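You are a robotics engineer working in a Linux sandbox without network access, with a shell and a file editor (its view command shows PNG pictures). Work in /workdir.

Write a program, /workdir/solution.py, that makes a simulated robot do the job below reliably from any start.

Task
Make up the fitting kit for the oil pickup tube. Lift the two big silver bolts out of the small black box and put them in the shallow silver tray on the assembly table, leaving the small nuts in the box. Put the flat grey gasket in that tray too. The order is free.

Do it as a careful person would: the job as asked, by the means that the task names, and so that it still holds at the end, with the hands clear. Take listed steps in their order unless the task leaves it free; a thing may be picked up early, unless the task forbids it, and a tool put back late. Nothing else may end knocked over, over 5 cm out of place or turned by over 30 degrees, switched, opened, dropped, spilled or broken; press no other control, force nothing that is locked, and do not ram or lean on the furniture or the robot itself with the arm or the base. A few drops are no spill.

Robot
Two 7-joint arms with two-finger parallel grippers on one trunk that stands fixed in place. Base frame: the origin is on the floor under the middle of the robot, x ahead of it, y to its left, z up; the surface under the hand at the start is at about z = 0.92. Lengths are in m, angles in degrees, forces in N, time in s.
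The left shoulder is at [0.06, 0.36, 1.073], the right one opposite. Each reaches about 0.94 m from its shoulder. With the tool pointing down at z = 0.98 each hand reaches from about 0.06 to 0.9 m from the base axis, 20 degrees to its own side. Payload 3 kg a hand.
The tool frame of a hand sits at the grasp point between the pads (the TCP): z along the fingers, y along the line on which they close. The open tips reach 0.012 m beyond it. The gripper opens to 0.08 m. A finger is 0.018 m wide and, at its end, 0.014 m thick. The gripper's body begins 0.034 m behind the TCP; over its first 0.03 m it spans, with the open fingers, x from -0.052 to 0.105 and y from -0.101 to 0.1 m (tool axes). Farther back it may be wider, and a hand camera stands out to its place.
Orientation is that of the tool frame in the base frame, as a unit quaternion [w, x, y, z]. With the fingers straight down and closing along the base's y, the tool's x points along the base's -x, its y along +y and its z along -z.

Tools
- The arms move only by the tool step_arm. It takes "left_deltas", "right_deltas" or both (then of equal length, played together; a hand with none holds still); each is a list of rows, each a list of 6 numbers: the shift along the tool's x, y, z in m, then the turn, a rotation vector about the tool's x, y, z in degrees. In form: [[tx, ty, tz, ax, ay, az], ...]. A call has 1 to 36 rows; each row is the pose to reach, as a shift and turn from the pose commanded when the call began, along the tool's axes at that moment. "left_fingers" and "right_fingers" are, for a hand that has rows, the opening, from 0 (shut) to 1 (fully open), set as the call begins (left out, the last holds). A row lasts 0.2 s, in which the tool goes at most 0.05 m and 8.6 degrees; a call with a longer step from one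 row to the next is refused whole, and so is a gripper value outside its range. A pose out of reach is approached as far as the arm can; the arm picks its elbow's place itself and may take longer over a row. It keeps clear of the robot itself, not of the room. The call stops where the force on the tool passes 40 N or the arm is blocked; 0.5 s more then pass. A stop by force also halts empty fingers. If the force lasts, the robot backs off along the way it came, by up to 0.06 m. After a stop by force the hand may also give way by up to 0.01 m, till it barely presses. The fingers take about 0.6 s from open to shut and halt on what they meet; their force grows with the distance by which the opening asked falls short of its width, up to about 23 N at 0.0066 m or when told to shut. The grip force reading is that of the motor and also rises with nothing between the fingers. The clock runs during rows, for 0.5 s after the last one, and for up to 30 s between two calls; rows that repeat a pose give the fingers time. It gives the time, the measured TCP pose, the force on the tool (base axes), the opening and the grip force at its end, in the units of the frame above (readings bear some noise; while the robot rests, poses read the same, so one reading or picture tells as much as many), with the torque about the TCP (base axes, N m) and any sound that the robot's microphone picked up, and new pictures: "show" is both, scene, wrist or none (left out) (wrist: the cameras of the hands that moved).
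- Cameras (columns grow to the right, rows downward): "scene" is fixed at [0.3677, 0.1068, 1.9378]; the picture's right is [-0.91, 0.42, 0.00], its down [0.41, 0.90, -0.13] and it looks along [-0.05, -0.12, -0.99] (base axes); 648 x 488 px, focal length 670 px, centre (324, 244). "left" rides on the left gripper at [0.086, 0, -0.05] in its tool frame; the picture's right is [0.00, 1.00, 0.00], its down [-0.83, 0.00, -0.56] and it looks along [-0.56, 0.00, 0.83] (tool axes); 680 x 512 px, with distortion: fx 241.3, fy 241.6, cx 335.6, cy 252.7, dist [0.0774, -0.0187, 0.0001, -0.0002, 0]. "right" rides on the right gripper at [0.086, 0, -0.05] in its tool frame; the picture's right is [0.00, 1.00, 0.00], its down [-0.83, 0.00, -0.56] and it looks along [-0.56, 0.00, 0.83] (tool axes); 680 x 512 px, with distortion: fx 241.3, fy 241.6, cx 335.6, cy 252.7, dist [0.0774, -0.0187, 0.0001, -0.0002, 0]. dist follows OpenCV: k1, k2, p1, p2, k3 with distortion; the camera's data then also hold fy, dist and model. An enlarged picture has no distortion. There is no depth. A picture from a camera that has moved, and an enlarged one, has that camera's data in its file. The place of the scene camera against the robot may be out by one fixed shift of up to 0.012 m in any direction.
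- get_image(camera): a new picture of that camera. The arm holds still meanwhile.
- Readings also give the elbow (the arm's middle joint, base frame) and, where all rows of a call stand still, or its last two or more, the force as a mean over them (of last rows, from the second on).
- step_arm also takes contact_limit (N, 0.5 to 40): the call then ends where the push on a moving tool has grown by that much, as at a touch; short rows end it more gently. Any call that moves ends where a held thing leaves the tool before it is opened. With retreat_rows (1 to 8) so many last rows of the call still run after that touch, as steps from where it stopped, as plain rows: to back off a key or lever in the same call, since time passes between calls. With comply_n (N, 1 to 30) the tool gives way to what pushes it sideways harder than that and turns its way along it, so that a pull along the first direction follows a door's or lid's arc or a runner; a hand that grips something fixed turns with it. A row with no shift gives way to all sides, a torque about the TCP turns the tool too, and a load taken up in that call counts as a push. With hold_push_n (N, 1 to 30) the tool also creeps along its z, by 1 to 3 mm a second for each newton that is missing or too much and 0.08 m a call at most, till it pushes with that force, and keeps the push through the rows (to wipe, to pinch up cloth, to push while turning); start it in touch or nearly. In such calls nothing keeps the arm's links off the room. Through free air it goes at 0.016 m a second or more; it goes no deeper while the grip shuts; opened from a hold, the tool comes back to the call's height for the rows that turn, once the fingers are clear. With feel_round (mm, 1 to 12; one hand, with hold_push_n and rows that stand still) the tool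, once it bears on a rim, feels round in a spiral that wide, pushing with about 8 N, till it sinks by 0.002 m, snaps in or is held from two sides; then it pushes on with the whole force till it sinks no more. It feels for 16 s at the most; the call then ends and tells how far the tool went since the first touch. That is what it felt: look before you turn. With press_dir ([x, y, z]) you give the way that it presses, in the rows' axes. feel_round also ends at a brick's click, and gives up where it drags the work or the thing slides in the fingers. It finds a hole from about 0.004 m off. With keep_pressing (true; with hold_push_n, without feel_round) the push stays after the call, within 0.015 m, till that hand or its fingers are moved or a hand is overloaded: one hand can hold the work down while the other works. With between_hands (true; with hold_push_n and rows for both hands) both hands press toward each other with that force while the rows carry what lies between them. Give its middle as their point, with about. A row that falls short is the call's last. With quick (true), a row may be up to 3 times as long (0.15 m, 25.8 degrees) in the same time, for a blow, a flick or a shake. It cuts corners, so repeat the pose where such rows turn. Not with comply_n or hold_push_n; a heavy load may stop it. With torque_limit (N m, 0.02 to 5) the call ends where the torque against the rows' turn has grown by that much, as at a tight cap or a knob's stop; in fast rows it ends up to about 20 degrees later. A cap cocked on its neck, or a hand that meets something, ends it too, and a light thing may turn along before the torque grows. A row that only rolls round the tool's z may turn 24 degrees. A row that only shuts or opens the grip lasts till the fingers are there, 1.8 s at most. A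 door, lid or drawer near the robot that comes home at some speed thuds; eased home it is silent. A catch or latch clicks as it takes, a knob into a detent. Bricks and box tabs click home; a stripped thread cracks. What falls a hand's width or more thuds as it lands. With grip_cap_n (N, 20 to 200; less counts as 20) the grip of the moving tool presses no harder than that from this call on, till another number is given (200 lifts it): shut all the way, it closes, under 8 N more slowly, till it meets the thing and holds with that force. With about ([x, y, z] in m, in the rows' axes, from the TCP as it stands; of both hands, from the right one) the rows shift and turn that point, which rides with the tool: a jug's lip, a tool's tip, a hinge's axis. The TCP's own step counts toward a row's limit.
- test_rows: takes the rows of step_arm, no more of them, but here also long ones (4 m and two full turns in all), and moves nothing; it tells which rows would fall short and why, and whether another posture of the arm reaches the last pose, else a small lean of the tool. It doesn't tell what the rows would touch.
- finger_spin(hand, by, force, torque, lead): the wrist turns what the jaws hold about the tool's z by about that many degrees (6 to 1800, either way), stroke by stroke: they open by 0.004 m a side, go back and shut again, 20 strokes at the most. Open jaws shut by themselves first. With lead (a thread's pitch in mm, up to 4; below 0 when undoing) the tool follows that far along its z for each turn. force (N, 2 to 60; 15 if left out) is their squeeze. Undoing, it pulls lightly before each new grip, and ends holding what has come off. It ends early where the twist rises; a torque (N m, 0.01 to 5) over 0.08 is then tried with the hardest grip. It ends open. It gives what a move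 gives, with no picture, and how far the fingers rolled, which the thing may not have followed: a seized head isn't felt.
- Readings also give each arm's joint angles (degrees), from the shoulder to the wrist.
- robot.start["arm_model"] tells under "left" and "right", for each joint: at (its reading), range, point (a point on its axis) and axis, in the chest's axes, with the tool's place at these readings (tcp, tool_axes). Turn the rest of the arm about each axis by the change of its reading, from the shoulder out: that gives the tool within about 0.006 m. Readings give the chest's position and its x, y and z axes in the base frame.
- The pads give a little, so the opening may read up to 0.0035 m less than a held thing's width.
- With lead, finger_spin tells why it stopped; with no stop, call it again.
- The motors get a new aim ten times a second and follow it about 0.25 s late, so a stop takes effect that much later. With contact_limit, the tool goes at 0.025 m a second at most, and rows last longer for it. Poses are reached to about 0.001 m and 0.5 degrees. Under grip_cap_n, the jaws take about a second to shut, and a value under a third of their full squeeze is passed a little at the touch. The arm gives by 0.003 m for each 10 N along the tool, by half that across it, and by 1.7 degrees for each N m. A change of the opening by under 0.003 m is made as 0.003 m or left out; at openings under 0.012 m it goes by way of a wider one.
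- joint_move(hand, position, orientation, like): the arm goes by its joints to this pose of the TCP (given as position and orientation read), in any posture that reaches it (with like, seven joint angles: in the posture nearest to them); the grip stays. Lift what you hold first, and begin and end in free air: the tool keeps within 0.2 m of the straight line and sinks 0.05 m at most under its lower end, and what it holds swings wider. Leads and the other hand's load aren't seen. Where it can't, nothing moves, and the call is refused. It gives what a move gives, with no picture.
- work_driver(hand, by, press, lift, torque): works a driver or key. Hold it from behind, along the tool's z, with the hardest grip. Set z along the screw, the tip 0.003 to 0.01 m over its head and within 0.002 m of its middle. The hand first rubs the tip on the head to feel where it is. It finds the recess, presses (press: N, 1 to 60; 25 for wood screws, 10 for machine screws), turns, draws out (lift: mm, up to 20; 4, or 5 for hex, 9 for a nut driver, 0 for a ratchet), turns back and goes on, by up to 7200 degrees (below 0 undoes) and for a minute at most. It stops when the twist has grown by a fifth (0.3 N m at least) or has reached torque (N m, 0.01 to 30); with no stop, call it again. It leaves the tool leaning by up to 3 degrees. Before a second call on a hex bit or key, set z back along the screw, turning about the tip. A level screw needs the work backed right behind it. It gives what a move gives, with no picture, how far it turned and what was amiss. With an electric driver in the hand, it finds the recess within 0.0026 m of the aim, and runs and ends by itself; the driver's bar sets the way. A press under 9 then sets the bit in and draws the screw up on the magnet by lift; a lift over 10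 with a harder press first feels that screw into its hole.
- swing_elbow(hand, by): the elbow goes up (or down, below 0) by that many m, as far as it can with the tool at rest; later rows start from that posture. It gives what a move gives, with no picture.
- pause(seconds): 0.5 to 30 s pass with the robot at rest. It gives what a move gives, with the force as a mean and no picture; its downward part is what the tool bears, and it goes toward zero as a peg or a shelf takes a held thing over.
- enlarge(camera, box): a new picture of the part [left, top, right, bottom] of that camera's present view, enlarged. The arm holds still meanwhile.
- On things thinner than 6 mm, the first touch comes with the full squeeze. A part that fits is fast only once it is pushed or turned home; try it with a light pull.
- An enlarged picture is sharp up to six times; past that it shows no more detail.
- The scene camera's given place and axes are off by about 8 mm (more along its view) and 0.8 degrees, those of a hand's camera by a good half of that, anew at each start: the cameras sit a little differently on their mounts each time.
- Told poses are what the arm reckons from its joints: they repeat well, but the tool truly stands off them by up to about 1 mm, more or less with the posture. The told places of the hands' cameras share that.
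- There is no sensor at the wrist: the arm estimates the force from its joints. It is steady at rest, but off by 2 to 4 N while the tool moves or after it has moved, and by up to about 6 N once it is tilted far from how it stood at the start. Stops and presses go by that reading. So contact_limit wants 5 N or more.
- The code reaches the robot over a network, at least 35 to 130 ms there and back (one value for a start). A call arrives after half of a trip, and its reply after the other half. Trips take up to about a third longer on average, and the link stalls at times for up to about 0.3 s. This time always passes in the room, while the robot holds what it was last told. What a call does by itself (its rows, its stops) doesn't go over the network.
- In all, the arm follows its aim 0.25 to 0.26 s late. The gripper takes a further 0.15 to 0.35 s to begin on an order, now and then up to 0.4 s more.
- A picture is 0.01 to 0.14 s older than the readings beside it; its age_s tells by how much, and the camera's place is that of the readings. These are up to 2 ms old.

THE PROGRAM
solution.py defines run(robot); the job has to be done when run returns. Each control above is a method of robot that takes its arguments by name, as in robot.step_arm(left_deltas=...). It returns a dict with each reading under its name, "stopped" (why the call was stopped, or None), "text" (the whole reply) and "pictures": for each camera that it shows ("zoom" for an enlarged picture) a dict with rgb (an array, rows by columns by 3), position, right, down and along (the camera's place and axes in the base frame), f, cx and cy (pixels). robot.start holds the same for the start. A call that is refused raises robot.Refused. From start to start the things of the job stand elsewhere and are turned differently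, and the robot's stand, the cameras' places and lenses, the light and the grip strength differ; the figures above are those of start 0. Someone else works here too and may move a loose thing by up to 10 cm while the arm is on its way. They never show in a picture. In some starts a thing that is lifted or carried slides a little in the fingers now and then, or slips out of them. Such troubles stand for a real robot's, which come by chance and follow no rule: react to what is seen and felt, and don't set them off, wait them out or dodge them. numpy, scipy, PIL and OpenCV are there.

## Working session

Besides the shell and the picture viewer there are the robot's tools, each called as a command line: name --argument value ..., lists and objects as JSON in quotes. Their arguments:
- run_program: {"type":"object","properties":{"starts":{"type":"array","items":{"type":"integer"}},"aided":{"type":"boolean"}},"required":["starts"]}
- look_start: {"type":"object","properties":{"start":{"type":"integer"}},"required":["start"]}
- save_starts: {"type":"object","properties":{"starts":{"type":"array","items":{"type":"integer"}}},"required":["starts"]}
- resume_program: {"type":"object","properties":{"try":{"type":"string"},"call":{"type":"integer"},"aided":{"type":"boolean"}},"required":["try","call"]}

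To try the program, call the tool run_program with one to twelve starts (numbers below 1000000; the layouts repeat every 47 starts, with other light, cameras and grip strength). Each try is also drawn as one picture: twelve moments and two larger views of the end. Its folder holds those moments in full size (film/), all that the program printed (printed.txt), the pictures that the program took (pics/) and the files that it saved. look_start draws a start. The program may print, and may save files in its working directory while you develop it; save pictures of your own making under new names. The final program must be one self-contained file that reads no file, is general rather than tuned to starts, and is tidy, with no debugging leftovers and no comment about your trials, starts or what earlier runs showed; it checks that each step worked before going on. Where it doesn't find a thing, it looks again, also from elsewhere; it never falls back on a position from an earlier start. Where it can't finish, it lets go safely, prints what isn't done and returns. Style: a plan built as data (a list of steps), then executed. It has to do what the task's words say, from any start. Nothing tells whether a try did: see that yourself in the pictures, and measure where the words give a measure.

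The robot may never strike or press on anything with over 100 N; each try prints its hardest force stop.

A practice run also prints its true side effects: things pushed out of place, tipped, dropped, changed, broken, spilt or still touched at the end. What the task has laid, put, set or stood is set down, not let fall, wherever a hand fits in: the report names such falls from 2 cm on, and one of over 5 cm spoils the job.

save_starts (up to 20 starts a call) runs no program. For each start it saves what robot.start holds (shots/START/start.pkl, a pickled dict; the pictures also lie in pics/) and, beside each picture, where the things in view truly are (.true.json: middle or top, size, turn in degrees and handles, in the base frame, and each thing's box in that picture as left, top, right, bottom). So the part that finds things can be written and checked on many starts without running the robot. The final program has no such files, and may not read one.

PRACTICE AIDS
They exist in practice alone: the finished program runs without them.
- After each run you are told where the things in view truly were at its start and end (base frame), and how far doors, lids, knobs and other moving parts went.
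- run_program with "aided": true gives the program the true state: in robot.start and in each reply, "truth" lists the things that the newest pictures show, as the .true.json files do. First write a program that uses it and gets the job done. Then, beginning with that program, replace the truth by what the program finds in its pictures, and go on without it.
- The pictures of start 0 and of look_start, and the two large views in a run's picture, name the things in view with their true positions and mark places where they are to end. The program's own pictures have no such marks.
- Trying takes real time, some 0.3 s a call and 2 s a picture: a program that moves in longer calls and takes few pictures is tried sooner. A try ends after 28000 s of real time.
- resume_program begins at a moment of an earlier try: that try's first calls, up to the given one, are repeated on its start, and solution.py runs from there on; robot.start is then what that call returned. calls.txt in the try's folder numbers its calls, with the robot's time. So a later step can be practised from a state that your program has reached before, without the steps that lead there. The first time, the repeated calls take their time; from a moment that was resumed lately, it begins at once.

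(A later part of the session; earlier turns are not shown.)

```bash
cd /workdir/dev/src; cat 30_hand.py 35_stance.py
```

```text
# ---------------------------------------------------------------- hands
# The fingers always point down, so a hand's pose is an array of x, y, z and yaw.

TIP = 0.0122                  # how far the fingertips reach beyond the TCP
PALM = 0.034                  # how far behind the TCP the gripper's body begins
FULL_OPENING = 0.08
TRAVEL_Z = TABLE_Z + 0.11     # an empty hand clears the work from here up
TOUCH_N = 7
SQUEEZE_N = 20


class Setback(Exception):
    """Something didn't go as intended; the step may be tried again."""


def pointing_down(yaw):
    return np.stack([-heading(yaw), heading(yaw + 90), [0, 0, -1]], 1)


def along(poses, pace):
    """The steps of a way through these poses, none of them longer than pace."""
    legs = []
    for a, b in zip(poses, poses[1:]):
        steps = int(max(np.linalg.norm(b[:3] - a[:3]) / pace, abs(b[3] - a[3]) / 7)) + 1
        legs.append(np.linspace(a, b, steps + 1)[1:])
    return np.vstack(legs)


def clearance(points, pose, opening):
    """The least gap between these points and a hand that has come straight down to a pose."""
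    x, y, z = ((points - pose[:3]) @ pointing_down(pose[3])).T
    y = np.abs(y)
    thickness = np.interp(TIP - z, [0, 0.036], [0.0145, 0.0265])
    parts = [(np.abs(x) - 0.01, np.maximum(opening / 2 - y, y - opening / 2 - thickness), z - TIP),
             (np.abs(x) - 0.033, y - 0.102, z + PALM),
             (np.maximum(x - 0.106, -x - 0.053), y - 0.035, z + PALM)]
    gaps = np.array(parts)
    gaps = np.linalg.norm(np.maximum(gaps, 0), axis=1) + np.minimum(gaps.max(1), 0)
    return float(gaps.min(initial=1.0))


class Hand:
    """One arm and the camera that it carries."""

    def __init__(self, robot, side):
        self.robot, self.side, self.reading = robot, side, robot.start
        self.sign = 1 if side == "left" else -1
        self.shoulder = np.add(robot.start["chest position"],
                               robot.start["arm_model"][side]["point"][0])
        self.first_view, self.first_tool = View(robot.start["pictures"][side]), self.tool
        self.mount = BASE
        self.load = None          # the held thing, in the tool frame

    def read(self, name):
        return self.reading[f"{self.side}_{name}"]

    @property
    def tool(self):
        axes = Rotation.from_quat(np.roll(self.read("orientation"), -1)).as_matrix()
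        return Thing(None, np.array(self.read("position")), axes)

    @property
    def pose(self):
        """The present pose; its yaw counts on past half a turn, as the wrist has made it."""
        tool = self.tool
        rough = bearing(tool.origin - self.shoulder) + self.sign * self.read("joint angles")[6]
        return np.r_[tool.origin, nearest_turn(tool.yaw + 180, rough, 360)]

    @property
    def gripping(self):
        return self.read("finger_force") > 3 and self.read("grip_width") > 0.005

    # ---- reach

    def spare_reach(self, point):
        """How much farther the arm could stretch or fold, whichever is less, at this point."""
        out = apart(point, self.shoulder)
        wrist = np.hypot(out - 0.088, point[2] + 0.207 - self.shoulder[2])
        return min(0.708 - float(wrist), out - 0.25)

    def within_reach(self, pose):
        """The pose, drawn toward the middle of the arm's range as far as the arm needs."""
        middle = np.r_[self.shoulder[:2] + 0.5 * heading(-30 * self.sign)[:2], pose[2:]]
        return next((p for p in np.linspace(pose, middle, 80)
                     if self.spare_reach(p) > 0.005 and p[0] > 0.25), middle)

    def yaw_range(self, point):
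        return bearing(point[:3] - self.shoulder) + np.sort(self.sign * np.array([-195, 105]))

    def yaws(self, point, like, every):
        """The turns that the wrist can make at a point, so many degrees apart from a given one."""
        low, high = self.yaw_range(point)
        return np.arange(low + (like - low) % every, high, every)

    def can_work_at(self, pose):
        low, high = self.yaw_range(pose)
        return low <= pose[3] <= high and self.spare_reach(at_height(pose, TRAVEL_Z)) > -0.005

    # ---- moves

    def _step(self, rows, **options):
        self.reading = self.robot.step_arm(**{f"{self.side}_deltas": rows}, **options)

    def _glide(self, poses, pace, **options):
        """Head through poses in straight lines; returns why the arm stopped on the way, if it did."""
        way = along([self.pose, *poses], pace)
        for first in range(0, len(way), 24):
            part, tool = way[first:first + 24], self.tool
            turns = Rotation.from_matrix([tool.axes.T @ pointing_down(yaw) for yaw in part[:, 3]])
            self._step(np.c_[tool.to_own(part[:, :3]), turns.as_rotvec(degrees=True)].tolist(),
                       **options)
            stopped = self.reading["stopped"]
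            self._check_load()
            if stopped:
                return stopped
        return None

    def _check_load(self):
        if self.load is not None and not self.gripping:
            self.grip(0.0)
            if not self.gripping:
                name, self.load = self.load.shape.name, None
                self.grip(0.02)
                raise Setback(f"the {name} slipped out of the fingers")

    def move(self, *poses, pace=0.04):
        for way in (poses, poses[-1:]):
            stopped = self._glide(way, pace)
            if stopped:
                raise Setback(f"the {self.side} hand stopped: {stopped}")
            miss = self.pose - poses[-1]
            if np.linalg.norm(miss[:3]) < 0.004 and abs(miss[3]) < 3:
                return
        raise Setback(f"the {self.side} hand falls short of {np.round(poses[-1], 3)}")

    def rise(self):
        if self.pose[2] < TRAVEL_Z - 0.01:
            self._glide([at_height(self.pose, TRAVEL_Z)], 0.015)
        if self.pose[2] < TRAVEL_Z - 0.025:
            raise Setback(f"the {self.side} hand doesn't come up")

    def travel(self, pose):
        self.rise()
        self.move(self.within_reach(pose))

    def park(self):
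        pose = np.r_[self.shoulder[:2] + [0.32, 0.14 * self.sign], TABLE_Z + 0.3, 0]
        if apart(self.pose, pose) > 0.01:
            self.travel(pose)

    def feel(self, *poses, pace=0.005):
        """Go gently through poses, but no farther than to a touch."""
        self._glide(poses, pace, contact_limit=TOUCH_N)

    def touch_down(self, pose):
        """Feel for the surface that is expected at a pose; returns how much higher it is."""
        self.feel(*(at_height(pose, pose[2] + gap) for gap in np.linspace(0.006, -0.006, 9)))
        return self.pose[2] - pose[2]

    def drag(self, poses, give):
        """From a touch, bear down so that the arm gives by that much, and go on at that level."""
        self._glide([at_height(self.pose, self.pose[2] - give)], 0.002)
        self.move(*(at_height(pose, self.pose[2]) for pose in poses), pace=0.007)

    def grip(self, opening):
        self._step([[0] * 6] * 6, grip_cap_n=SQUEEZE_N,
                   **{f"{self.side}_fingers": min(1.0, opening / FULL_OPENING)})

    # ---- camera

    def look(self, centre, radius):
        """An enlarged view of a level disc."""
        rim = self.first_tool.to_base(self.tool.to_own(centre + ring(radius, 0.0)))
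        pixels, size = self.first_view.project(rim), self.first_view.size
        low = np.clip(pixels.min(0), 0, size - 40)
        high = np.clip(pixels.max(0), low + 40, size)
        reply = self.robot.enlarge(camera=self.side, box=[int(v) for v in (*low, *high)])
        return View(reply["pictures"]["zoom"], self.mount)

    def calibrate(self):
        """Find the camera's true place on the hand; against a poor background, turn and try again."""
        if self.read("grip_width") < FULL_OPENING - 0.005:
            self.grip(FULL_OPENING)
        self.mount, mounts = BASE, []
        for _ in range(3):
            fingers = replace(self.tool, shape=Fingers(self.read("grip_width")))
            mounts.append(camera_mount(self.look(fingers.origin, 0.065), fingers))
            if mounts[-1].score > Fingers.sure:
                break
            self.move(self.pose - [0, 0, 0, 30 * self.sign])
        self.mount = max(mounts, key=lambda mount: mount.score)


# ---------------------------------------------------------------- choosing where a hand goes

PERCH = 0.003     # how far inside the bevel of the table's edge the gasket's middle is left
BRINK = 0.02      # how far outside it the fingers then come down
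RUN_IN = 0.03     # this far from its perch, the gasket and the edge are looked at again


@dataclass
class Stance:
    """A hand, its opening and the poses that it is to take; the higher the merit, the better."""
    hand: Hand
    opening: float
    poses: list
    merit: float

    @property
    def pose(self):
        return self.poses[0]


def best_of(stances, purpose):
    if not stances:
        raise Setback(f"there is no way for a hand to {purpose}")
    return max(stances, key=lambda stance: stance.merit)


def footprint(load, pose):
    """Where points given in the tool frame are on the level when the hand is at a pose."""
    return (pose[:3] + load @ pointing_down(pose[3]).T)[:, :2]


def cheapest_way(cost, first, tolls):
    """The cells of the cheapest way through a grid that wraps round; tolls price its last cell."""
    cells = np.arange(cost.size).reshape(cost.shape)
    steps = [step for step in itertools.product((-1, 0, 1), repeat=3) if any(step)]
    ends = np.stack([np.roll(cells, step, (0, 1, 2)).ravel() for step in steps], 1)
    prices = cost.ravel()[ends] * np.linalg.norm(steps, axis=1)
    links = sparse.csr_matrix((prices.ravel(), ends.ravel(), np.arange(cost.size + 1) * len(steps)))
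    totals, before = dijkstra(links, indices=cells[first], return_predecessors=True)
    totals += tolls.ravel()
    if np.isinf(totals.min()):
        raise Setback("there is no free way to the table's edge")
    way = [int(np.argmin(totals))]
    while before[way[-1]] >= 0:
        way.append(before[way[-1]])
    return np.unravel_index(way[::-1], cost.shape)


def slide_route(gasket, edge, solid, clutter, least_x, toll):
    """Poses that take the gasket round what is in its way, till it juts squarely over the edge."""
    cell, side = 0.007, 50
    start = edge.to_own(gasket.origin)
    below = max(0, int((start[1] - PERCH) / cell))
    x, y, yaw = np.meshgrid(start[0] + cell * np.arange(-side, side),
                            start[1] + cell * np.arange(-below, side // 2),
                            gasket.yaw + np.arange(0, 180, 15), indexing="ij")
    places = edge.to_base(np.stack([x, y, 0 * x], -1))
    lengthwise = np.stack([np.cos(np.radians(yaw)), np.sin(np.radians(yaw))], -1)

    def gaps(points):
        tree = cKDTree(points[:, :2])
        return np.min([tree.query(places[..., :2] + offset * lengthwise, distance_upper_bound=0.05)[0]
                       - radius for offset, radius in GASKET.discs], 0)

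    def lack(gap):
        return np.maximum(1 - gap / 0.025, 0) ** 2

    first, room = (side, below, 0), gaps(solid)
    cost = 1 + 40 * lack(room) + 20 * lack(gaps(clutter)) + 3 * lack(y)
    cost[(room < min(0.004, room[first] - 0.002)) | (places[..., 0] < least_x - cell)] = np.inf
    cost[-1] = cost[:, -1] = np.inf
    square = round((edge.yaw + 90 - gasket.yaw) / 15) % 12
    perches = edge.to_base([[along_edge, PERCH, 0] for along_edge in x[:, 0, 0]])
    tolls = np.full(cost.shape, np.inf)
    tolls[:, 0, square] = [toll(perch) for perch in perches]
    way = cheapest_way(cost, first, tolls)
    poses = np.c_[places[way], np.degrees(np.unwrap(np.radians(2 * yaw[way]))) / 2]
    last = np.r_[perches[way[0][-1]], nearest_turn(edge.yaw + 90, poses[-1, 3], 180)]
    return np.vstack([poses[0], (poses[1:] + poses[:-1]) / 2, last])


def sliding_stance(hands, route, solid):
    """Fingertips on the gasket, set so that they can follow as much of a route as possible."""
    stances = []
    for (rank, hand), (twist, opening) in itertools.product(enumerate(hands), ((90, 0.03), (0, 0.018))):
        for yaw in hand.yaws(route[0], route[0, 3] + twist, 180):
            poses = list(itertools.takewhile(
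                lambda pose: hand.can_work_at(pose) and clearance(solid, pose, opening) > 0.001,
                route + [0, 0, GASKET.thickness + TIP, yaw - route[0, 3]]))
            merit = len(poses) - 0.5 * rank + twist / 300 - abs(yaw - hand.pose[3]) / 2000
            if len(poses) > 1:
                stances.append(Stance(hand, opening, poses, merit))
    return best_of(stances, "slide the gasket")


def juts(gasket, edge):
    """Whether the gasket lies so far and so squarely over the edge that its widest part is free."""
    skew = abs(gasket.axes[:, 0] @ edge.axes[:, 0])
    return edge.to_own(gasket.origin)[1] + 0.04 * skew < PERCH + 0.006


def overhang_stance(hand, gasket, edge, solid):
    """Open fingers beside the table, on either side of the jutting end of the gasket."""
    outward = gasket.axes[:, 0] * -np.sign(gasket.axes[:, 0] @ edge.axes[:, 1])
    place = gasket.origin + (edge.to_own(gasket.origin)[1] + BRINK) * outward
    opening = GASKET.width + 0.012
    poses = [np.r_[place[:2], TABLE_Z + GASKET.thickness, yaw]
             for yaw in hand.yaws(place, gasket.yaw, 180)]
    return best_of([Stance(hand, opening, [pose], min(clearance(solid, pose, opening), 0.004)
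                           + 0.001 * (heading(pose[3]) @ outward)) for pose in poses],
                   "grasp the gasket")


def bolt_stance(hand, bolt, lowest, solid):
    """The grasp on a bolt's shank that keeps the hand clearest of all else; None if none is clear."""
    if bolt.tilt < 20:
        place = bolt.to_base([0, 0, BOLT.tip_z - 0.005])
        yaws = hand.yaws(place, 0, 5)
    else:
        place = at_height(bolt.origin, max(lowest, bolt.origin[2] + 0.004))
        yaws = hand.yaws(place, bearing(bolt.axes[:, 2]), 180)
    stances = []
    for yaw, play in itertools.product(yaws, (0.004, 0.005, 0.007)):
        pose, opening = np.r_[place, yaw], BOLT.width + 2 * play
        room = min(clearance(solid, pose, opening), 0.008)
        strain = abs(yaw - bearing(place - hand.shoulder))
        if room > -0.001:
            stances.append(Stance(hand, opening, [pose], room + 0.8 * play - 1e-5 * strain))
    return max(stances, key=lambda stance: stance.merit, default=None)


def freeing_stance(hand, thing, solid):
    """Shut fingertips on a thing that leans on something or lies close to it, and their way off."""
    bulk, walls = thing.bulk(), cKDTree(solid[:, :2])
    if thing.shape is GASKET:
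        spots = [thing.to_base([x, 0, GASKET.thickness]) for x in np.linspace(-0.036, 0.036, 7)]
        downhill = thing.axes[:, 2]
    else:
        spots, downhill = [thing.origin + [0, 0, BOLT.shank]], np.zeros(3)
    shifts = [length * heading(way) for length in (0.015, 0.03, 0.045) for way in range(0, 360, 30)]
    near = solid[np.linalg.norm(solid - thing.origin, axis=1) < 0.2]
    stances = []
    for spot, shift in itertools.product(spots, shifts):
        gaps = walls.query(thing.origin[:2] + np.linspace(0, shift[:2], 8))[0]
        if gaps.min() < gaps[0] - 0.001:
            continue
        gain = (min(gaps[-1], 0.06) + min(walls.query((bulk + shift)[:, :2])[0].min(), 0.02)
                + shift @ downhill - 0.3 * np.linalg.norm(shift) - spot[2])
        for yaw in hand.yaws(spot, thing.yaw, 30):
            poses = np.linspace([*spot, yaw], [*spot + shift, yaw], 3) + [0, 0, TIP, 0]
            room = min(0.004, *(clearance(near, pose, 0.0) for pose in poses))
            if room > 0 and all(map(hand.can_work_at, poses)):
                stances.append(Stance(hand, 0.0, poses, gain + 3 * room - 1e-6 * abs(yaw)))
    return best_of(stances, f"draw the {thing.shape.name} clear")


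def leaving_stance(hand, tray, solid, source):
    """A place in the tray for the load and the opening fingers, out of the way from the source."""
    load, tree = hand.load.bulk(), cKDTree(solid[:, :2])
    opening, now = hand.read("grip_width") + 0.008, hand.pose[3]
    z = FLOOR_Z + max(load[:, 2].max(), TIP)
    stances = []
    for yaw, u, v in itertools.product(hand.yaws(tray.origin, tray.yaw, 15),
                                       np.linspace(-0.05, 0.05, 11), np.linspace(-0.024, 0.024, 7)):
        place = tray.to_base([u, v, 0])
        pose = np.r_[(place - pointing_down(yaw) @ hand.load.origin)[:2], z, yaw]
        if hand.can_work_at(pose):
            room = min(clearance(solid, pose, opening), 0.008,
                       tree.query(footprint(load[::3], pose))[0].min() / 2)
            merit = room - 0.03 * np.hypot(u, v) + 0.02 * apart(place, source) - 1e-5 * abs(yaw - now)
            if room > 0.001:
                stances.append(Stance(hand, opening, [pose], merit))
    return best_of(stances, "reach into the tray")
```

```bash
cd /workdir/dev/src; cat 40_job.py
```

```text
# ---------------------------------------------------------------- the job

SHAPES = {"box": BOX, "tray": TRAY, "gasket": GASKET, "first bolt": BOLT, "second bolt": BOLT}
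KIT = ("gasket", "first bolt", "second bolt")
AREA_MIDDLE, AREA_HALF = np.array([0.55, 0.0, TABLE_Z]), np.array([0.35, 0.42])


class Job:
    def __init__(self, robot):
        self.robot = robot
        self.hands = [Hand(robot, "right"), Hand(robot, "left")]      # the one at work comes first
        self.known = {}
        self.edge = None

    # ---- hands

    @property
    def hand(self):
        return self.hands[0]

    def use(self, hand):
        """Work with this hand, and park the other."""
        self.hands.sort(key=lambda other: other is not hand)
        self.hands[1].park()
        return hand

    def hand_for(self, *points):
        """Work with a hand that reaches these points well."""
        def ease(hand):
            spare = min(hand.spare_reach(at_height(point, TRAVEL_Z)) for point in points)
            return min(spare, 0.04) + 0.005 * (hand is self.hand) + (hand.load is not None)

        return self.use(max(self.hands, key=ease))

    def calibrate(self):
        for hand in self.hands:
            hand.calibrate()

    def park_hands(self):
        for hand in self.hands:
            if hand.load is None:
                hand.park()

    def let_go(self):
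        """Set whatever is held down on what is under it."""
        hand = self.hand
        if hand.load is not None:
            hand.touch_down(at_height(hand.pose, TABLE_Z + TIP))
            hand.load = None
            hand.grip(hand.read("grip_width") + 0.008)

    def withdraw(self):
        self.let_go()
        self.park_hands()

    # ---- finding things

    def bin_at(self, point):
        bins = [thing for thing in self.known.values() if isinstance(thing.shape, Bin)]
        return next((thing for thing in bins if thing.holds(point)), None)

    def ground(self, point):
        return FLOOR_Z if self.bin_at(point) else TABLE_Z

    def obstacles(self, name):
        return np.vstack([thing.bulk() for other, thing in self.known.items() if other != name])

    def in_tray(self, name):
        return self.known["tray"].holds(self.known[name].bulk(), slack=0.003)

    def remember(self, name, thing):
        """Note where a thing is now; what lay in a bin that was moved has gone along with it."""
        old = self.known.get(name)
        if old and isinstance(old.shape, Bin) and apart(old.origin, thing.origin) > 0.005:
            thing = replace(thing, axes=turn("z", nearest_turn(thing.yaw, old.yaw, 180)))
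            for part in KIT:
                if part in self.known and old.holds(self.known[part].origin):
                    self.known[part] = self.known[part].carried(old, thing)
        self.known[name] = thing

    def scene_view(self):
        self.park_hands()
        return View(self.robot.get_image(camera="scene")["pictures"]["scene"])

    def look_down(self, centre, radius, height, sideways=0.0):
        """Bring a hand's camera over a place and take a view of it."""
        hand = self.hand_for(centre)
        yaw = bearing(centre - hand.shoulder)
        behind = radius - 0.2 * height
        place = centre + heading(yaw) * (0.086 - behind) + heading(yaw + 90) * sideways
        hand.travel(np.r_[place[:2], TABLE_Z + height, yaw])
        return hand.look(at_height(centre, TABLE_Z + 0.03), radius + 0.01)

    def candidates(self, name, views, centre, reach, leaning=False):
        """Where the pictures suggest that the named thing is, the likeliest first."""
        shape = SHAPES[name]
        level = self.ground(centre) if name in KIT else TABLE_Z
        found = []
        for height, tilt in shape.rests:
            sample = Thing(shape, at_height(centre, level + height), turn("y", tilt))
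            for thing in scan(views, sample, centre, reach, 6):
                if name in KIT:
                    thing.origin[2] = self.ground(thing.origin) + height
                    thing = fit(views, thing, LEVEL)
                found.append(thing)
        for tilt, spin in shape.leans if leaning else ():
            axes = turn("y", tilt) @ turn("z", spin)
            sample = Thing(shape, at_height(centre, level - (shape.bulk() @ axes[2]).min()), axes)
            for thing in scan(views, sample, centre, reach, 4)[:2]:
                thing = fit(views, thing, FREE)
                found.append(replace(thing, score=0.85 * thing.score))    # a free fit matches more easily
        rivals = [thing for other, thing in self.known.items()
                  if other != name and type(thing.shape) is type(shape)]
        distinct = []
        for thing in sorted(found, key=lambda thing: -thing.score):
            if all(apart(thing.origin, rival.origin) > 0.6 * shape.radius
                   for rival in rivals + distinct):
                distinct.append(thing)
        return distinct

    def survey(self):
        """Get a rough idea from the scene camera of where the larger things are."""
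        view = self.scene_view()
        for name in ("box", "tray", "gasket"):
            for thing in self.candidates(name, [view], AREA_MIDDLE, AREA_HALF)[:1]:
                self.known[name] = thing

    def inspect(self, name, place):
        """Look closely at a place; returns the things there that may be the named one."""
        shape = SHAPES[name]
        if name in KIT:
            holder = self.bin_at(place)
            place = holder.origin if holder else place
            views = [self.look_down(place, shape.radius + 0.055, shape.radius + 0.12, side)
                     for side in (-0.035, 0.035)]
        else:
            views = [self.look_down(place, shape.radius + 0.04, 0.17)]
        found = self.candidates(name, views, place, 0.08)
        if name in KIT and not any(thing.score > 1.25 * shape.sure for thing in found):
            found = self.candidates(name, views, place, 0.08, leaning=True)
        return [thing for thing in found if thing.sure]

    def leads(self, name):
        """Places that are worth a close look, from ever wider searches."""
        def likeliest(view, centre, reach):
            return [thing.origin for thing in self.candidates(name, [view], centre, reach)[:2]]

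        last = self.known[name].origin if name in self.known else None
        if last is not None:
            yield last
        if SHAPES[name] is BOLT:
            yield self.known["box"].origin
        if last is not None:
            if name in KIT:
                yield self.known["tray"].origin
            yield from likeliest(self.look_down(last, 0.2, 0.25), last, 0.16)
        yield from likeliest(self.scene_view(), AREA_MIDDLE, AREA_HALF)
        for x, y in itertools.product((-0.4, 0.4), (0, -0.6, 0.6)):
            centre = AREA_MIDDLE + [x * AREA_HALF[0], y * AREA_HALF[1], 0]
            yield from likeliest(self.look_down(centre, 0.2, 0.28), centre, 0.18)

    def find(self, name):
        twins = [other for other, shape in SHAPES.items()
                 if shape is SHAPES[name] and other != name and other not in self.known]
        for place in self.leads(name):
            things = self.inspect(name, place)
            for label, thing in zip([name, *twins], things):
                self.remember(label, thing)
            if things:
                return
        raise Setback(f"the {name} is nowhere to be seen")

    def confirm(self, name, view):
        """Correct a thing's pose from a new view; false if it isn't where it was."""
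        old = self.known[name]
        nearby = scan([view], old, old.origin, old.shape.radius, 2)
        new = max([fit([view], old, LEVEL, span=3), *nearby], key=lambda thing: thing.score)
        if new.score < 0.7 * old.shape.sure or apart(new.origin, old.origin) > 0.01:
            return False
        self.remember(name, new)
        return True

    # ---- taking things

    def hover(self, name, stance):
        """Bring the hand over a stance and make sure that the thing is still there.

        Returns the view, and the stance's pose corrected by what the view shows.
        """
        hand, old = self.use(stance.hand), self.known[name]
        hand.travel(at_height(stance.pose, TRAVEL_Z))
        hand.grip(stance.opening)
        hand.move(at_height(stance.pose, TABLE_Z + BOX.height + TIP + 0.008), pace=0.015)
        view = hand.look(old.origin, 2 * old.shape.radius)
        if not self.confirm(name, view):
            raise Setback(f"the {name} is no longer where it was")
        new = self.known[name]
        swing = nearest_turn(new.yaw - old.yaw, 0, old.shape.period if old.tilt < 20 else 180)
        return view, np.r_[new.origin + turn("z", swing) @ (stance.pose[:3] - old.origin),
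                           stance.pose[3] + swing]

    def straddle(self, name, pose):
        """Come down with the open fingers on either side of a thing."""
        hand = self.hand
        hand.feel(at_height(pose, hand.pose[2] - 0.002), pose)
        if hand.pose[2] - pose[2] > 0.004:
            raise Setback(f"the hand met something on its way down to the {name}")

    def close_on(self, name):
        hand, thing = self.hand, self.known[name]
        opening = hand.read("grip_width")
        hand.grip(0.0)
        if not hand.gripping or abs(hand.read("grip_width") + 0.002 - thing.shape.width) > 0.004:
            hand.grip(opening)
            raise Setback(f"the fingers didn't close on the {name}")
        hand.load = thing.carried(hand.tool, BASE)
        hand.load.origin[1] = 0.0

    def drag(self, name, poses, give):
        """Take a thing along under the fingertips that touch it."""
        hand, thing = self.hand, self.known[name]
        first = hand.pose
        try:
            hand.drag(poses, give)
        finally:
            self.known[name] = thing.carried(*(Thing(None, at_height(pose[:3], 0), turn("z", pose[3]))
                                               for pose in (first, hand.pose)))

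    def draw_clear(self, name):
        """Draw a thing off what it leans on, or away from a wall that leaves no room to grasp it."""
        thing = self.known[name]
        stance = freeing_stance(self.hand_for(thing.origin), thing, self.obstacles(name))
        _, pose = self.hover(name, stance)
        self.hand.touch_down(pose)
        self.drag(name, stance.poses[1:], 0.004)

    def surroundings(self):
        """Find the table's edge, and return points of the unnamed things round the gasket."""
        gasket = self.known["gasket"]
        centre = gasket.origin - [0, 0.08, 0]
        views = [self.look_down(centre, 0.25, 0.28, side) for side in (0.13, 0.23)]
        edge = self.edge or table_edge(views, gasket.origin)
        if not edge.sure:
            raise Setback("the table's edge isn't to be seen")
        self.edge = edge
        points = marks(views, centre, 0.3)
        named = cKDTree(np.vstack([thing.bulk()[:, :2] for thing in self.known.values()]))
        unnamed = (named.query(points[:, :2])[0] > 0.025) & (edge.to_own(points)[:, 1] > 0.018)
        return points[unnamed] + [0, 0, 0.05]

    def correct_edge(self, view):
        """Take the table's edge from a close view of the gasket."""
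        foot = self.edge.to_base(self.edge.to_own(self.known["gasket"].origin) * [1, 0, 0])
        edge = fit([view], Thing(TableEdge(0.06), foot, self.edge.axes), SIDEWAYS, FINE, span=3)
        self.edge = edge if edge.sure else None
        if not edge.sure:
            raise Setback("the table's edge isn't where it seemed to be")

    def slide_gasket(self, clutter):
        """Slide the gasket near the table's edge or, if it is near already, partly over it."""
        gasket, edge, solid = self.known["gasket"], self.edge, self.obstacles("gasket")

        def toll(perch):
            """What speaks against taking the gasket to the tray from this place."""
            pose = np.r_[perch - BRINK * edge.axes[:, 1], edge.yaw - 90]
            spare = max(min(hand.spare_reach(at_height(point, TRAVEL_Z))
                            for point in (pose, self.known["tray"].origin)) for hand in self.hands)
            room = clearance(np.vstack([solid, clutter]), pose, GASKET.width + 0.012)
            return 20000 * max(0.005 - spare, 0) + 10000 * max(0.003 - room, 0)

        least_x = min(gasket.origin[0], self.known["box"].origin[0])
        route = slide_route(gasket, edge, solid, clutter, least_x, toll)
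        last_leg = apart(route[0], route[-1]) < 1.6 * RUN_IN
        if not last_leg:
            route = route[[apart(pose, route[-1]) > RUN_IN for pose in route]]
        stance = sliding_stance(self.hands, route, solid)
        view, pose = self.hover("gasket", stance)
        way = np.array(stance.poses[1:])
        if last_leg:
            self.correct_edge(view)
            way[:, :3] += (PERCH - self.edge.to_own(route[-1, :3])[1]) * edge.axes[:, 1]
        if abs(self.hand.touch_down(pose)) > 0.003:
            raise Setback("the fingertips didn't come down on the gasket")
        self.drag("gasket", way, 0.008)

    def take_gasket(self):
        """The gasket is too flat to be grasped on the table, so it is taken from the table's edge."""
        clutter = self.surroundings()
        for _ in range(8):
            gasket = self.known["gasket"]
            if not juts(gasket, self.edge):
                self.slide_gasket(clutter)
                continue
            inward = np.r_[self.edge.axes[:, 1], 0]
            hand = self.hand_for(gasket.origin - BRINK * inward[:3], self.known["tray"].origin)
            stance = overhang_stance(hand, gasket, self.edge, self.obstacles("gasket"))
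            view, pose = self.hover("gasket", stance)
            self.correct_edge(view)
            if juts(self.known["gasket"], self.edge):
                self.straddle("gasket", pose)
                hand.feel(pose + 0.013 * inward, pace=0.0015)
                hand.move(hand.pose - 0.001 * inward)
                self.close_on("gasket")
                return
        raise Setback("the gasket doesn't slide far enough over the table's edge")

    def take_bolt(self, name):
        bolt = self.known[name]
        hand = self.hand_for(bolt.origin, self.known["tray"].origin)
        lowest = self.ground(bolt.origin) + TIP + 0.0015
        if self.known["box"].holds(bolt.origin, slack=0.1):
            lowest = TABLE_Z + BOX.height - PALM + 0.001
        stance = bolt_stance(hand, bolt, lowest, self.obstacles(name))
        if stance is None:
            self.draw_clear(name)
            return
        self.straddle(name, self.hover(name, stance)[1])
        self.close_on(name)

    def take(self, name):
        """Grasp a thing or, where it lies badly for that, draw it to where it lies better."""
        if name != "gasket":
            self.take_bolt(name)
        elif self.known[name].tilt > 8:
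            self.draw_clear(name)
        else:
            self.take_gasket()

    # ---- leaving things

    def carry(self, name, goal):
        """Take the load over a pose, no higher than the things on the way call for."""
        hand = self.hand
        reach = hand.read("grip_width") / 2 + 0.02
        load = np.vstack([hand.load.bulk(), [[0, reach, TIP], [0, -reach, TIP]]])
        hang = load[:, 2].max() + 0.008
        low, high = TABLE_Z + TRAY.height + hang, TABLE_Z + BOX.height + hang
        way = along([hand.pose, hand.pose, goal], 0.01)
        tall = self.obstacles(name)
        tall = cKDTree(tall[tall[:, 2] > TABLE_Z + TRAY.height + 0.002, :2])
        blocked = [pose for pose in way if tall.query(footprint(load, pose))[0].min() < 0.018]
        corners = [(way[0], low), (goal, low)]
        if blocked:
            corners = [(way[0], high), (blocked[-1], high), (blocked[-1], low), (goal, low)]
            if np.allclose(blocked[-1], goal):
                corners = corners[:2]
        hand.move(*(at_height(*corner) for corner in corners[:1] + corners), pace=0.03)

    def leave(self, name):
        """Set the held thing down in the tray."""
        hand = self.hand

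        def place():
            return leaving_stance(hand, self.known["tray"], self.obstacles(name),
                                  self.known["box"].origin)

        for _ in range(3):
            middle = self.known["tray"].origin
            self.carry(name, hand.within_reach(np.r_[middle[:2], TRAVEL_Z, place().pose[3]]))
            if self.confirm("tray", hand.look(middle + [0, 0, TRAY.height], TRAY.radius + 0.01)):
                break
            self.find("tray")
        else:
            raise Setback("the tray doesn't stay where it was seen")
        stance = place()
        self.carry(name, stance.pose)
        if hand.touch_down(stance.pose) > 0.015:
            raise Setback(f"the {name} met something on its way down into the tray")
        hand.load = None
        hand.grip(stance.opening)

    def deliver(self, name):
        """See that the named thing lies in the tray, and put it there if it doesn't."""
        for _ in range(4):
            if self.hand.load is not None:
                break
            for label in ("tray", "box", name):
                self.find(label)
            if self.in_tray(name):
                return
            self.take(name)
        load = self.hand.load
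        if load is None:
            raise Setback(f"the {name} lies where it can't be grasped")
        try:
            self.leave(name)
        finally:
            self.known[name] = load.carried(BASE, self.hand.tool)
        self.find(name)
        if not self.in_tray(name):
            raise Setback(f"the {name} didn't end up in the tray")

    def check_kit(self):
        self.find("tray")
        view = self.look_down(self.known["tray"].origin, 0.075, 0.14)
        for name in KIT:
            if not (name in self.known and self.in_tray(name) and self.confirm(name, view)):
                self.deliver(name)


# ---------------------------------------------------------------- the plan

@dataclass
class Step:
    title: str
    action: object
    arguments: tuple = ()


PLAN = [
    Step("calibrate the hand cameras", Job.calibrate),
    Step("survey the table", Job.survey),
    Step("put the gasket in the tray", Job.deliver, ("gasket",)),
    Step("put the first bolt in the tray", Job.deliver, ("first bolt",)),
    Step("put the second bolt in the tray", Job.deliver, ("second bolt",)),
    Step("check the kit", Job.check_kit),
    Step("take the hands clear", Job.withdraw),
]


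def attempt(job, step, tries=5):
    for _ in range(tries):
        try:
            step.action(job, *step.arguments)
            return True
        except (Setback, job.robot.Refused) as setback:
            print(f"{step.title}: {setback}")
    return False


def run(robot):
    job = Job(robot)
    for step in PLAN:
        if not attempt(job, step):
            print(f"Not done: {step.title}")
            attempt(job, Step("let go", Job.let_go))
```

```bash
cd /workdir/dev; cat devlog.py hooks.py sum.py pk.py
```

```text
"""Development-only wrapper: logs calls, pictures and truth."""
import pickle,time,numpy as np,cv2,builtins
def brief(T):
    o=[]
    for t in T or []:
        n=t['name']
        if n=='flange gasket' or n=='parts tray' or (n=='flange bolt' and sorted(t['size'])[1]>0.02):
            n={'flange gasket':'G','flange bolt':'B'}.get(n) or ('T' if t['size'][0]>.15 else 'X')
            o.append(f"{n}{t['centre']}/{t['yaw']:.0f}/{t['tilt']}".replace(' ',''))
    return ' '.join(sorted(o))
def wrap(G,hook=None):
    run=G['run']
    def devrun(robot):
        f=open('log.txt','w');pics=[];ctx=['']
        def log(*a): print(*a,file=f,flush=True)
        G['print']=lambda *a:(log('PRINT',*a),builtins.print(*a))
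        class R:
            start=robot.start;Refused=robot.Refused;n=0
            def __getattr__(s,name):
                def call(**kw):
                    r=getattr(robot,name)(**kw);R.n+=1
                    if name=='step_arm':
                        h='left' if 'left_deltas' in kw else 'right'
                        log(R.n,r['time_s'],h[0],len(kw[h+'_deltas']),'c'*('contact_limit' in kw),r[h+'_position'],'j7',r[h+'_joint angles'][6],'F',r[h+'_ft_force'],'w',r[h+'_grip_width'],r[h+'_finger_force'],(r['stopped'] or '')[11:70],*[l for l in r['text'].split('\n') if 'sound' in l or 'heard' in l])
                    for c,p in r.get('pictures',{}).items():
                        log(R.n,'PIC',len(pics),kw.get('camera'),brief(r.get('truth')))
                        pics.append(dict(n=R.n,camera=kw.get('camera'),truth=r.get('truth'),ctx=ctx[0]));p['id']=len(pics)-1
                    return r
                return call
        V=G['View'];init=V.__init__
        def vinit(s,p,e=G['BASE']):
            init(s,p,e);s.id=p.get('id')
            if s.id is not None:
                q=dict(p);q['rgb']=cv2.imencode('.png',p['rgb'])[1];pics[s.id].update(pic=q,err=(e.origin,e.axes))
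        V.__init__=vinit
        def desc(t): return f"{np.round(t.origin,4).tolist()}/{(t.yaw if t.tilt<20 or t.shape is not G['BOLT'] else G['bearing'](t.axes[:,2])):.0f}/{np.degrees(np.arccos(min(1,t.axes[2,2]))):.0f}:{t.score:.2f}".replace(' ','')
        def pose(p): return '[%.4f,%.4f,%.4f]/%.0f'%tuple(p)
        def show(v):
            if isinstance(v,G['Thing']): return desc(v)
            if isinstance(v,V): return f'pic{v.id}'
            if isinstance(v,G['Stance']): return f'{v.hand.side[0]} {pose(v.pose)} {(len(v.poses),pose(v.poses[-1])) if len(v.poses)>1 else str()} open {v.opening:.3f} merit {v.merit:.4f}'
            if isinstance(v,(list,tuple)): return '['+' '.join(show(x) for x in v[:4])+']'
            if isinstance(v,np.ndarray): return str(np.round(v,4)) if v.size<4 else (f'{len(v)} to {pose(v[-1])}' if v.ndim==2 and v.shape[1]==4 else '')
            if isinstance(v,G['Hand']): return v.side
            if isinstance(v,float): return f'{v:.3f}'
            return '' if isinstance(v,G['Job']) else str(v)
        def spy(owner,name):
            get=owner.get if isinstance(owner,dict) else lambda n:getattr(owner,n,None)
            fn=get(name)
            if fn is None: return
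            def w(*a,**k):
                t=time.time();old=ctx[0];ctx[0]=name+' '+' '.join(x for x in a if isinstance(x,str))
                try: r=fn(*a,**k)
                finally: ctx[0]=old
                extra=desc(a[0].known[a[1]]) if name=='confirm' else ''
                log('   >',name,*[show(x) for x in (a if not name.endswith(('stance','route')) else a[:3 if 'over' in name else 1])],'=',show(r),extra,f'({time.time()-t:.1f}s)');return r
            owner.__setitem__(name,w) if isinstance(owner,dict) else setattr(owner,name,w)
        for n in ('candidates','confirm','grasp_stance','drop_stance','inspect','watch_load','nuts','free_place','nudge_stance','settle','rest_stance'): spy(G['Job'],n)
        for n in ('camera_mount','sliding_stance','freeing_stance','table_edge','slide_route','overhang_stance','bolt_stance','leaving_stance','nudge_route'): spy(G,n)
        if hook: hook(G,log)
        try: run(R())
        finally: pickle.dump(pics,open('pics.pkl','wb'))
    return devrun
import numpy as np,types
def ns(G): return types.SimpleNamespace(**G)
def truth_things(g,T):
    o={}
    for t in T:
        n=t['name']
        if n=='parts tray': 
            k='tray' if t['size'][0]>.15 else 'box'
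            o[k]=g.Thing(g.SHAPES[k],g.at_height(t['centre'],.92),g.turn('z',t['yaw']),1.)
        if n=='flange gasket': o['gasket']=g.Thing(g.GASKET,g.at_height(t['centre'],.92),g.turn('z',t['yaw']),1.)
    return o
def quick(G):
    g=ns(G)
    def survey(s):
        s.hands[0].calibrate();s.clear_hands()
        s.known.update(truth_things(g,s.robot.start['truth']+s.robot.get_image(camera='scene')['truth']))
    return survey
def shake(G,log):
    g=ns(G);J=g.Job;G['PERCH']=0.001
    def inhand(s,tag):
        T=s.robot.get_image(camera='right')['truth']
        for t in T:
            if t['name']=='flange gasket': log('EXP',tag,'w',s.hand.read('grip_width'),'own',np.round(s.hand.tool.to_own(t['centre'])*1000,1),'dyaw',round((t['yaw']-s.hand.yaw+90)%180-90),'tilt',t['tilt'],t['centre'])
    def grasp(s,name,st):
        h=s.hand;th=s.known[name]
        h.move(g.at_height(st.position,h.position[2]-.004),st.yaw,pace=.004)
        h.lower(st.position,st.yaw,.005)
        inward=g.heading(g.bearing(th.origin-st.position))
        h.lower(st.position+.012*inward,st.yaw,.0015);log('EXP touch',h.position,h.read('ft_force'),'box',s.known['box'].origin)
        h.move(h.position-.001*inward);log('EXP back',h.position,h.read('ft_force'))
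        h.grip(0.);h.load=th.carried(h.tool,g.BASE);inhand(s,'grip');s.home=h.position,h.yaw
    J.grasp=grasp
    def test(s):
        h=s.hand;s.take_gasket();p=h.position+[0,.06,.005];y=h.yaw;w=h.read('grip_width')
        try:
            for i in range(30):
                h.move(p+[0,.1*(i%2),.03+.06*(i%4==3)],y+60*(i%2),pace=.025)
                if abs(h.read('grip_width')-w)>.00015 or i%10==9: inhand(s,f'move {i} t {h.reading["time_s"]}');w=h.read('grip_width')
        except g.Setback as e:
            log('EXP lost',i,h.reading['time_s'],h.position);h.move(h.position+[0,0,.15]);inhand(s,'lost');return
        q,y=s.home
        h.move(q+[0,-.002,.03],y)
        for i in range(1,12):
            h.lower(q-[0,.0015*i,0.0005],y,.004);h.load=None;h.grip(.048);s.robot.pause(seconds=1);h.grip(0.)
            log('EXP perch',h.position,h.read('grip_width'))
            if i in (1,3) or not h.gripping: inhand(s,'perch')
            if not h.gripping: break
    G['PLAN'][:]=[('s',quick(G),()),('t',test,())]
def drag(G,log):
    g=ns(G)
    def test(s):
        h=s.hand;home=s.known['box'].origin+[.24,-.16,0]
        th=s.known['gasket'];h.travel(g.at_height(th.origin,1.03),0);k=0
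        for mode,depth,pace in [('top',.004,.008),('top',.008,.008),('top',.004,.003),('top',.004,.02),('top',.002,.008),('win',.001,.008),('win',.003,.008),('win',0,.008)]:
          for rep in range(2):
            k+=1
            yaw=(th.yaw+90+90)%180-90
            h.move(g.at_height(th.origin,.96),yaw);h.grip(.038 if mode=='top' else .014)
            z=.92+g.TIP+(.0015 if mode=='top' else 0)
            dz=h.touch_down(g.at_height(th.origin,z),yaw);ride=th.carried(h.tool,g.BASE)
            if depth: h._glide(h.position-[0,0,depth],h.yaw,.002)
            F=h.read('ft_force')
            h._glide(g.at_height(home+[.05*(-1)**k,.02*(-1)**k,0],h.position[2]),35*(-1)**k,pace)
            F2=h.read('ft_force');ex=ride.carried(g.BASE,h.tool)
            h._glide(g.at_height(h.position,.98),h.yaw,.015)
            th=truth_things(g,s.robot.get_image(camera='right')['truth'])['gasket']
            log('EXP',mode,depth,pace,'dz %.1f'%(dz*1000),F,F2,'err',np.round((th.origin-ex.origin)[:2]*1000,1),round((th.yaw-ex.yaw+90)%180-90))
    G['PLAN'][:]=[('s',quick(G),()),('t',test,())]
import sys,glob,re
for d in sorted(glob.glob(f'/workdir/runs/{sys.argv[1]}_start*'),key=lambda d:int(d.split('start')[-1])):
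    L=open(d+'/log.txt').read().split('\n')
    print('==',d.split('/')[-1])
    for l in L:
        if re.search(sys.argv[2],l): print(re.sub(r'\s+',' ',l)[:int(sys.argv[3]) if len(sys.argv)>3 else 200])
import pickle,sys,cv2,numpy as np,glob
sys.path.insert(0,'/workdir/dev')
from sol import *
def load(d):
    P=pickle.load(open(f'/workdir/runs/{d}/pics.pkl','rb'))
    return P
def view(p):
    q=dict(p['pic']);q['rgb']=cv2.imdecode(q['rgb'],1);e=p['err'];v=View(q,Thing(None,*e) if len(e)==2 else Thing(None,np.array(e),np.eye(3)));v.bgr=q['rgb'][...,::-1].copy();return v
def true(p,what):
    o=[]
    for t in p['truth'] or []:
        n=t['name']
        if what=='tray' and n=='parts tray' and t['size'][0]>.15: o.append(Thing(TRAY,at_height(t['centre'],TABLE_Z),turn('z',t['yaw'])))
        if what=='box' and n=='parts tray' and t['size'][0]<.15: o.append(Thing(BOX,at_height(t['centre'],TABLE_Z),turn('z',t['yaw'])))
        if what=='gasket' and n=='flange gasket': o.append(Thing(GASKET,at_height(t['centre'],t['foot_top_z'][0]),turn('z',t['yaw'])))
    return o[0] if o else None
def draw(v,pts,col=(0,0,255),r=1):
    for x,y in v.project(pts): cv2.circle(v.bgr,(int(round(x)),int(round(y))),r,col,-1)
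def sheet(ims,cols,w):
    ims=[cv2.resize(i,(w,w*3//4),interpolation=cv2.INTER_AREA) for i in ims]
    while len(ims)%cols: ims.append(ims[0]*0)
    cv2.imwrite('/workdir/dev/m.png',np.vstack([np.hstack(ims[i:i+cols]) for i in range(0,len(ims),cols)]))
```

run_program --starts '[27,28]' --aided true

```text
start 27: the program ran to its end; ended at 173 s after 96 calls; force stops 0; side effects: none; picture: runs/018_start27/film.png
truly, at the start (base frame, m): flange bolt middle [0.415, -0.08, 0.947], turned -90.0 degrees; parts tray middle [0.462, -0.225, 0.935], turned 134.0 degrees; flange bolt middle [0.365, -0.02, 0.947], turned -90.0 degrees; flange gasket middle [0.627, -0.25, 0.921], turned -94.0 degrees; nut middle [0.355, -0.085, 0.928], turned -90.0 degrees; nut middle [0.425, -0.015, 0.928], turned -90.0 degrees; nut middle [0.39, -0.05, 0.928], turned -90.0 degrees; parts tray middle [0.39, -0.05, 0.947], turned -90.0 degrees; seal bag middle [0.731, 0.044, 0.923], turned -90.0 degrees; empty plastic bag middle [0.706, -0.038, 0.925], its own corners [[0.661, 0.008, 0.938], [0.637, -0.02, 0.923], [0.746, -0.094, 0.92], [0.775, -0.056, 0.922]], 71% lying open
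truly, at the end (base frame, m): flange bolt middle [0.421, -0.22, 0.947], turned -102.0 degrees; parts tray middle [0.459, -0.226, 0.935], turned 134.0 degrees; flange bolt middle [0.429, -0.183, 0.947], turned -123.0 degrees; flange gasket middle [0.472, -0.228, 0.925], turned -76.0 degrees; nut middle [0.355, -0.085, 0.928], turned -90.0 degrees; nut middle [0.425, -0.015, 0.928], turned -90.0 degrees; nut middle [0.39, -0.05, 0.928], turned -90.0 degrees; sponge middle [0.585, 0.45, 0.936]; piston middle [0.67, 0.57, 0.972], turned -70.0 degrees

start 28: the program ran to its end; ended at 187 s after 107 calls; force stops 0; side effects: none; picture: runs/018_start28/film.png
truly, at the start (base frame, m): flange bolt middle [0.465, -0.03, 0.947], turned -90.0 degrees; parts tray middle [0.608, 0.192, 0.935], turned 44.0 degrees; flange bolt middle [0.415, 0.03, 0.947], turned -90.0 degrees; flange gasket middle [0.696, -0.201, 0.921], turned -179.0 degrees; nut middle [0.405, -0.035, 0.928], turned -90.0 degrees; nut middle [0.475, 0.035, 0.928], turned -90.0 degrees; nut middle [0.44, 0.0, 0.928], turned -90.0 degrees; parts tray middle [0.44, 0.0, 0.947], turned -90.0 degrees; sponge middle [0.635, 0.5, 0.936]; dead blow mallet middle [0.834, 0.433, 0.951], turned -89.0 degrees; seal bag middle [0.781, 0.094, 0.923], turned -90.0 degrees; piston middle [0.72, 0.62, 0.972], turned -70.0 degrees; lid middle [1.035, 0.293, 1.118], turned -115.0 degrees; empty plastic bag middle [0.756, 0.012, 0.925], its own corners [[0.711, 0.058, 0.938], [0.687, 0.03, 0.923], [0.796, -0.044, 0.92], [0.825, -0.006, 0.922]], 71% lying open
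truly, at the end (base frame, m): flange bolt middle [0.652, 0.202, 0.947], turned -91.0 degrees; parts tray middle [0.607, 0.192, 0.935], turned 44.0 degrees; flange bolt middle [0.56, 0.181, 0.947], turned -91.0 degrees; flange gasket middle [0.609, 0.204, 0.925], turned 73.0 degrees; nut middle [0.405, -0.035, 0.928], turned -90.0 degrees; nut middle [0.475, 0.035, 0.928], turned -90.0 degrees; nut middle [0.44, 0.0, 0.928], turned -90.0 degrees; sponge middle [0.635, 0.5, 0.936]; fuel injector middle [0.625, 0.73, 0.995], turned -90.0 degrees; piston middle [0.72, 0.62, 0.972], turned -70.0 degrees
```

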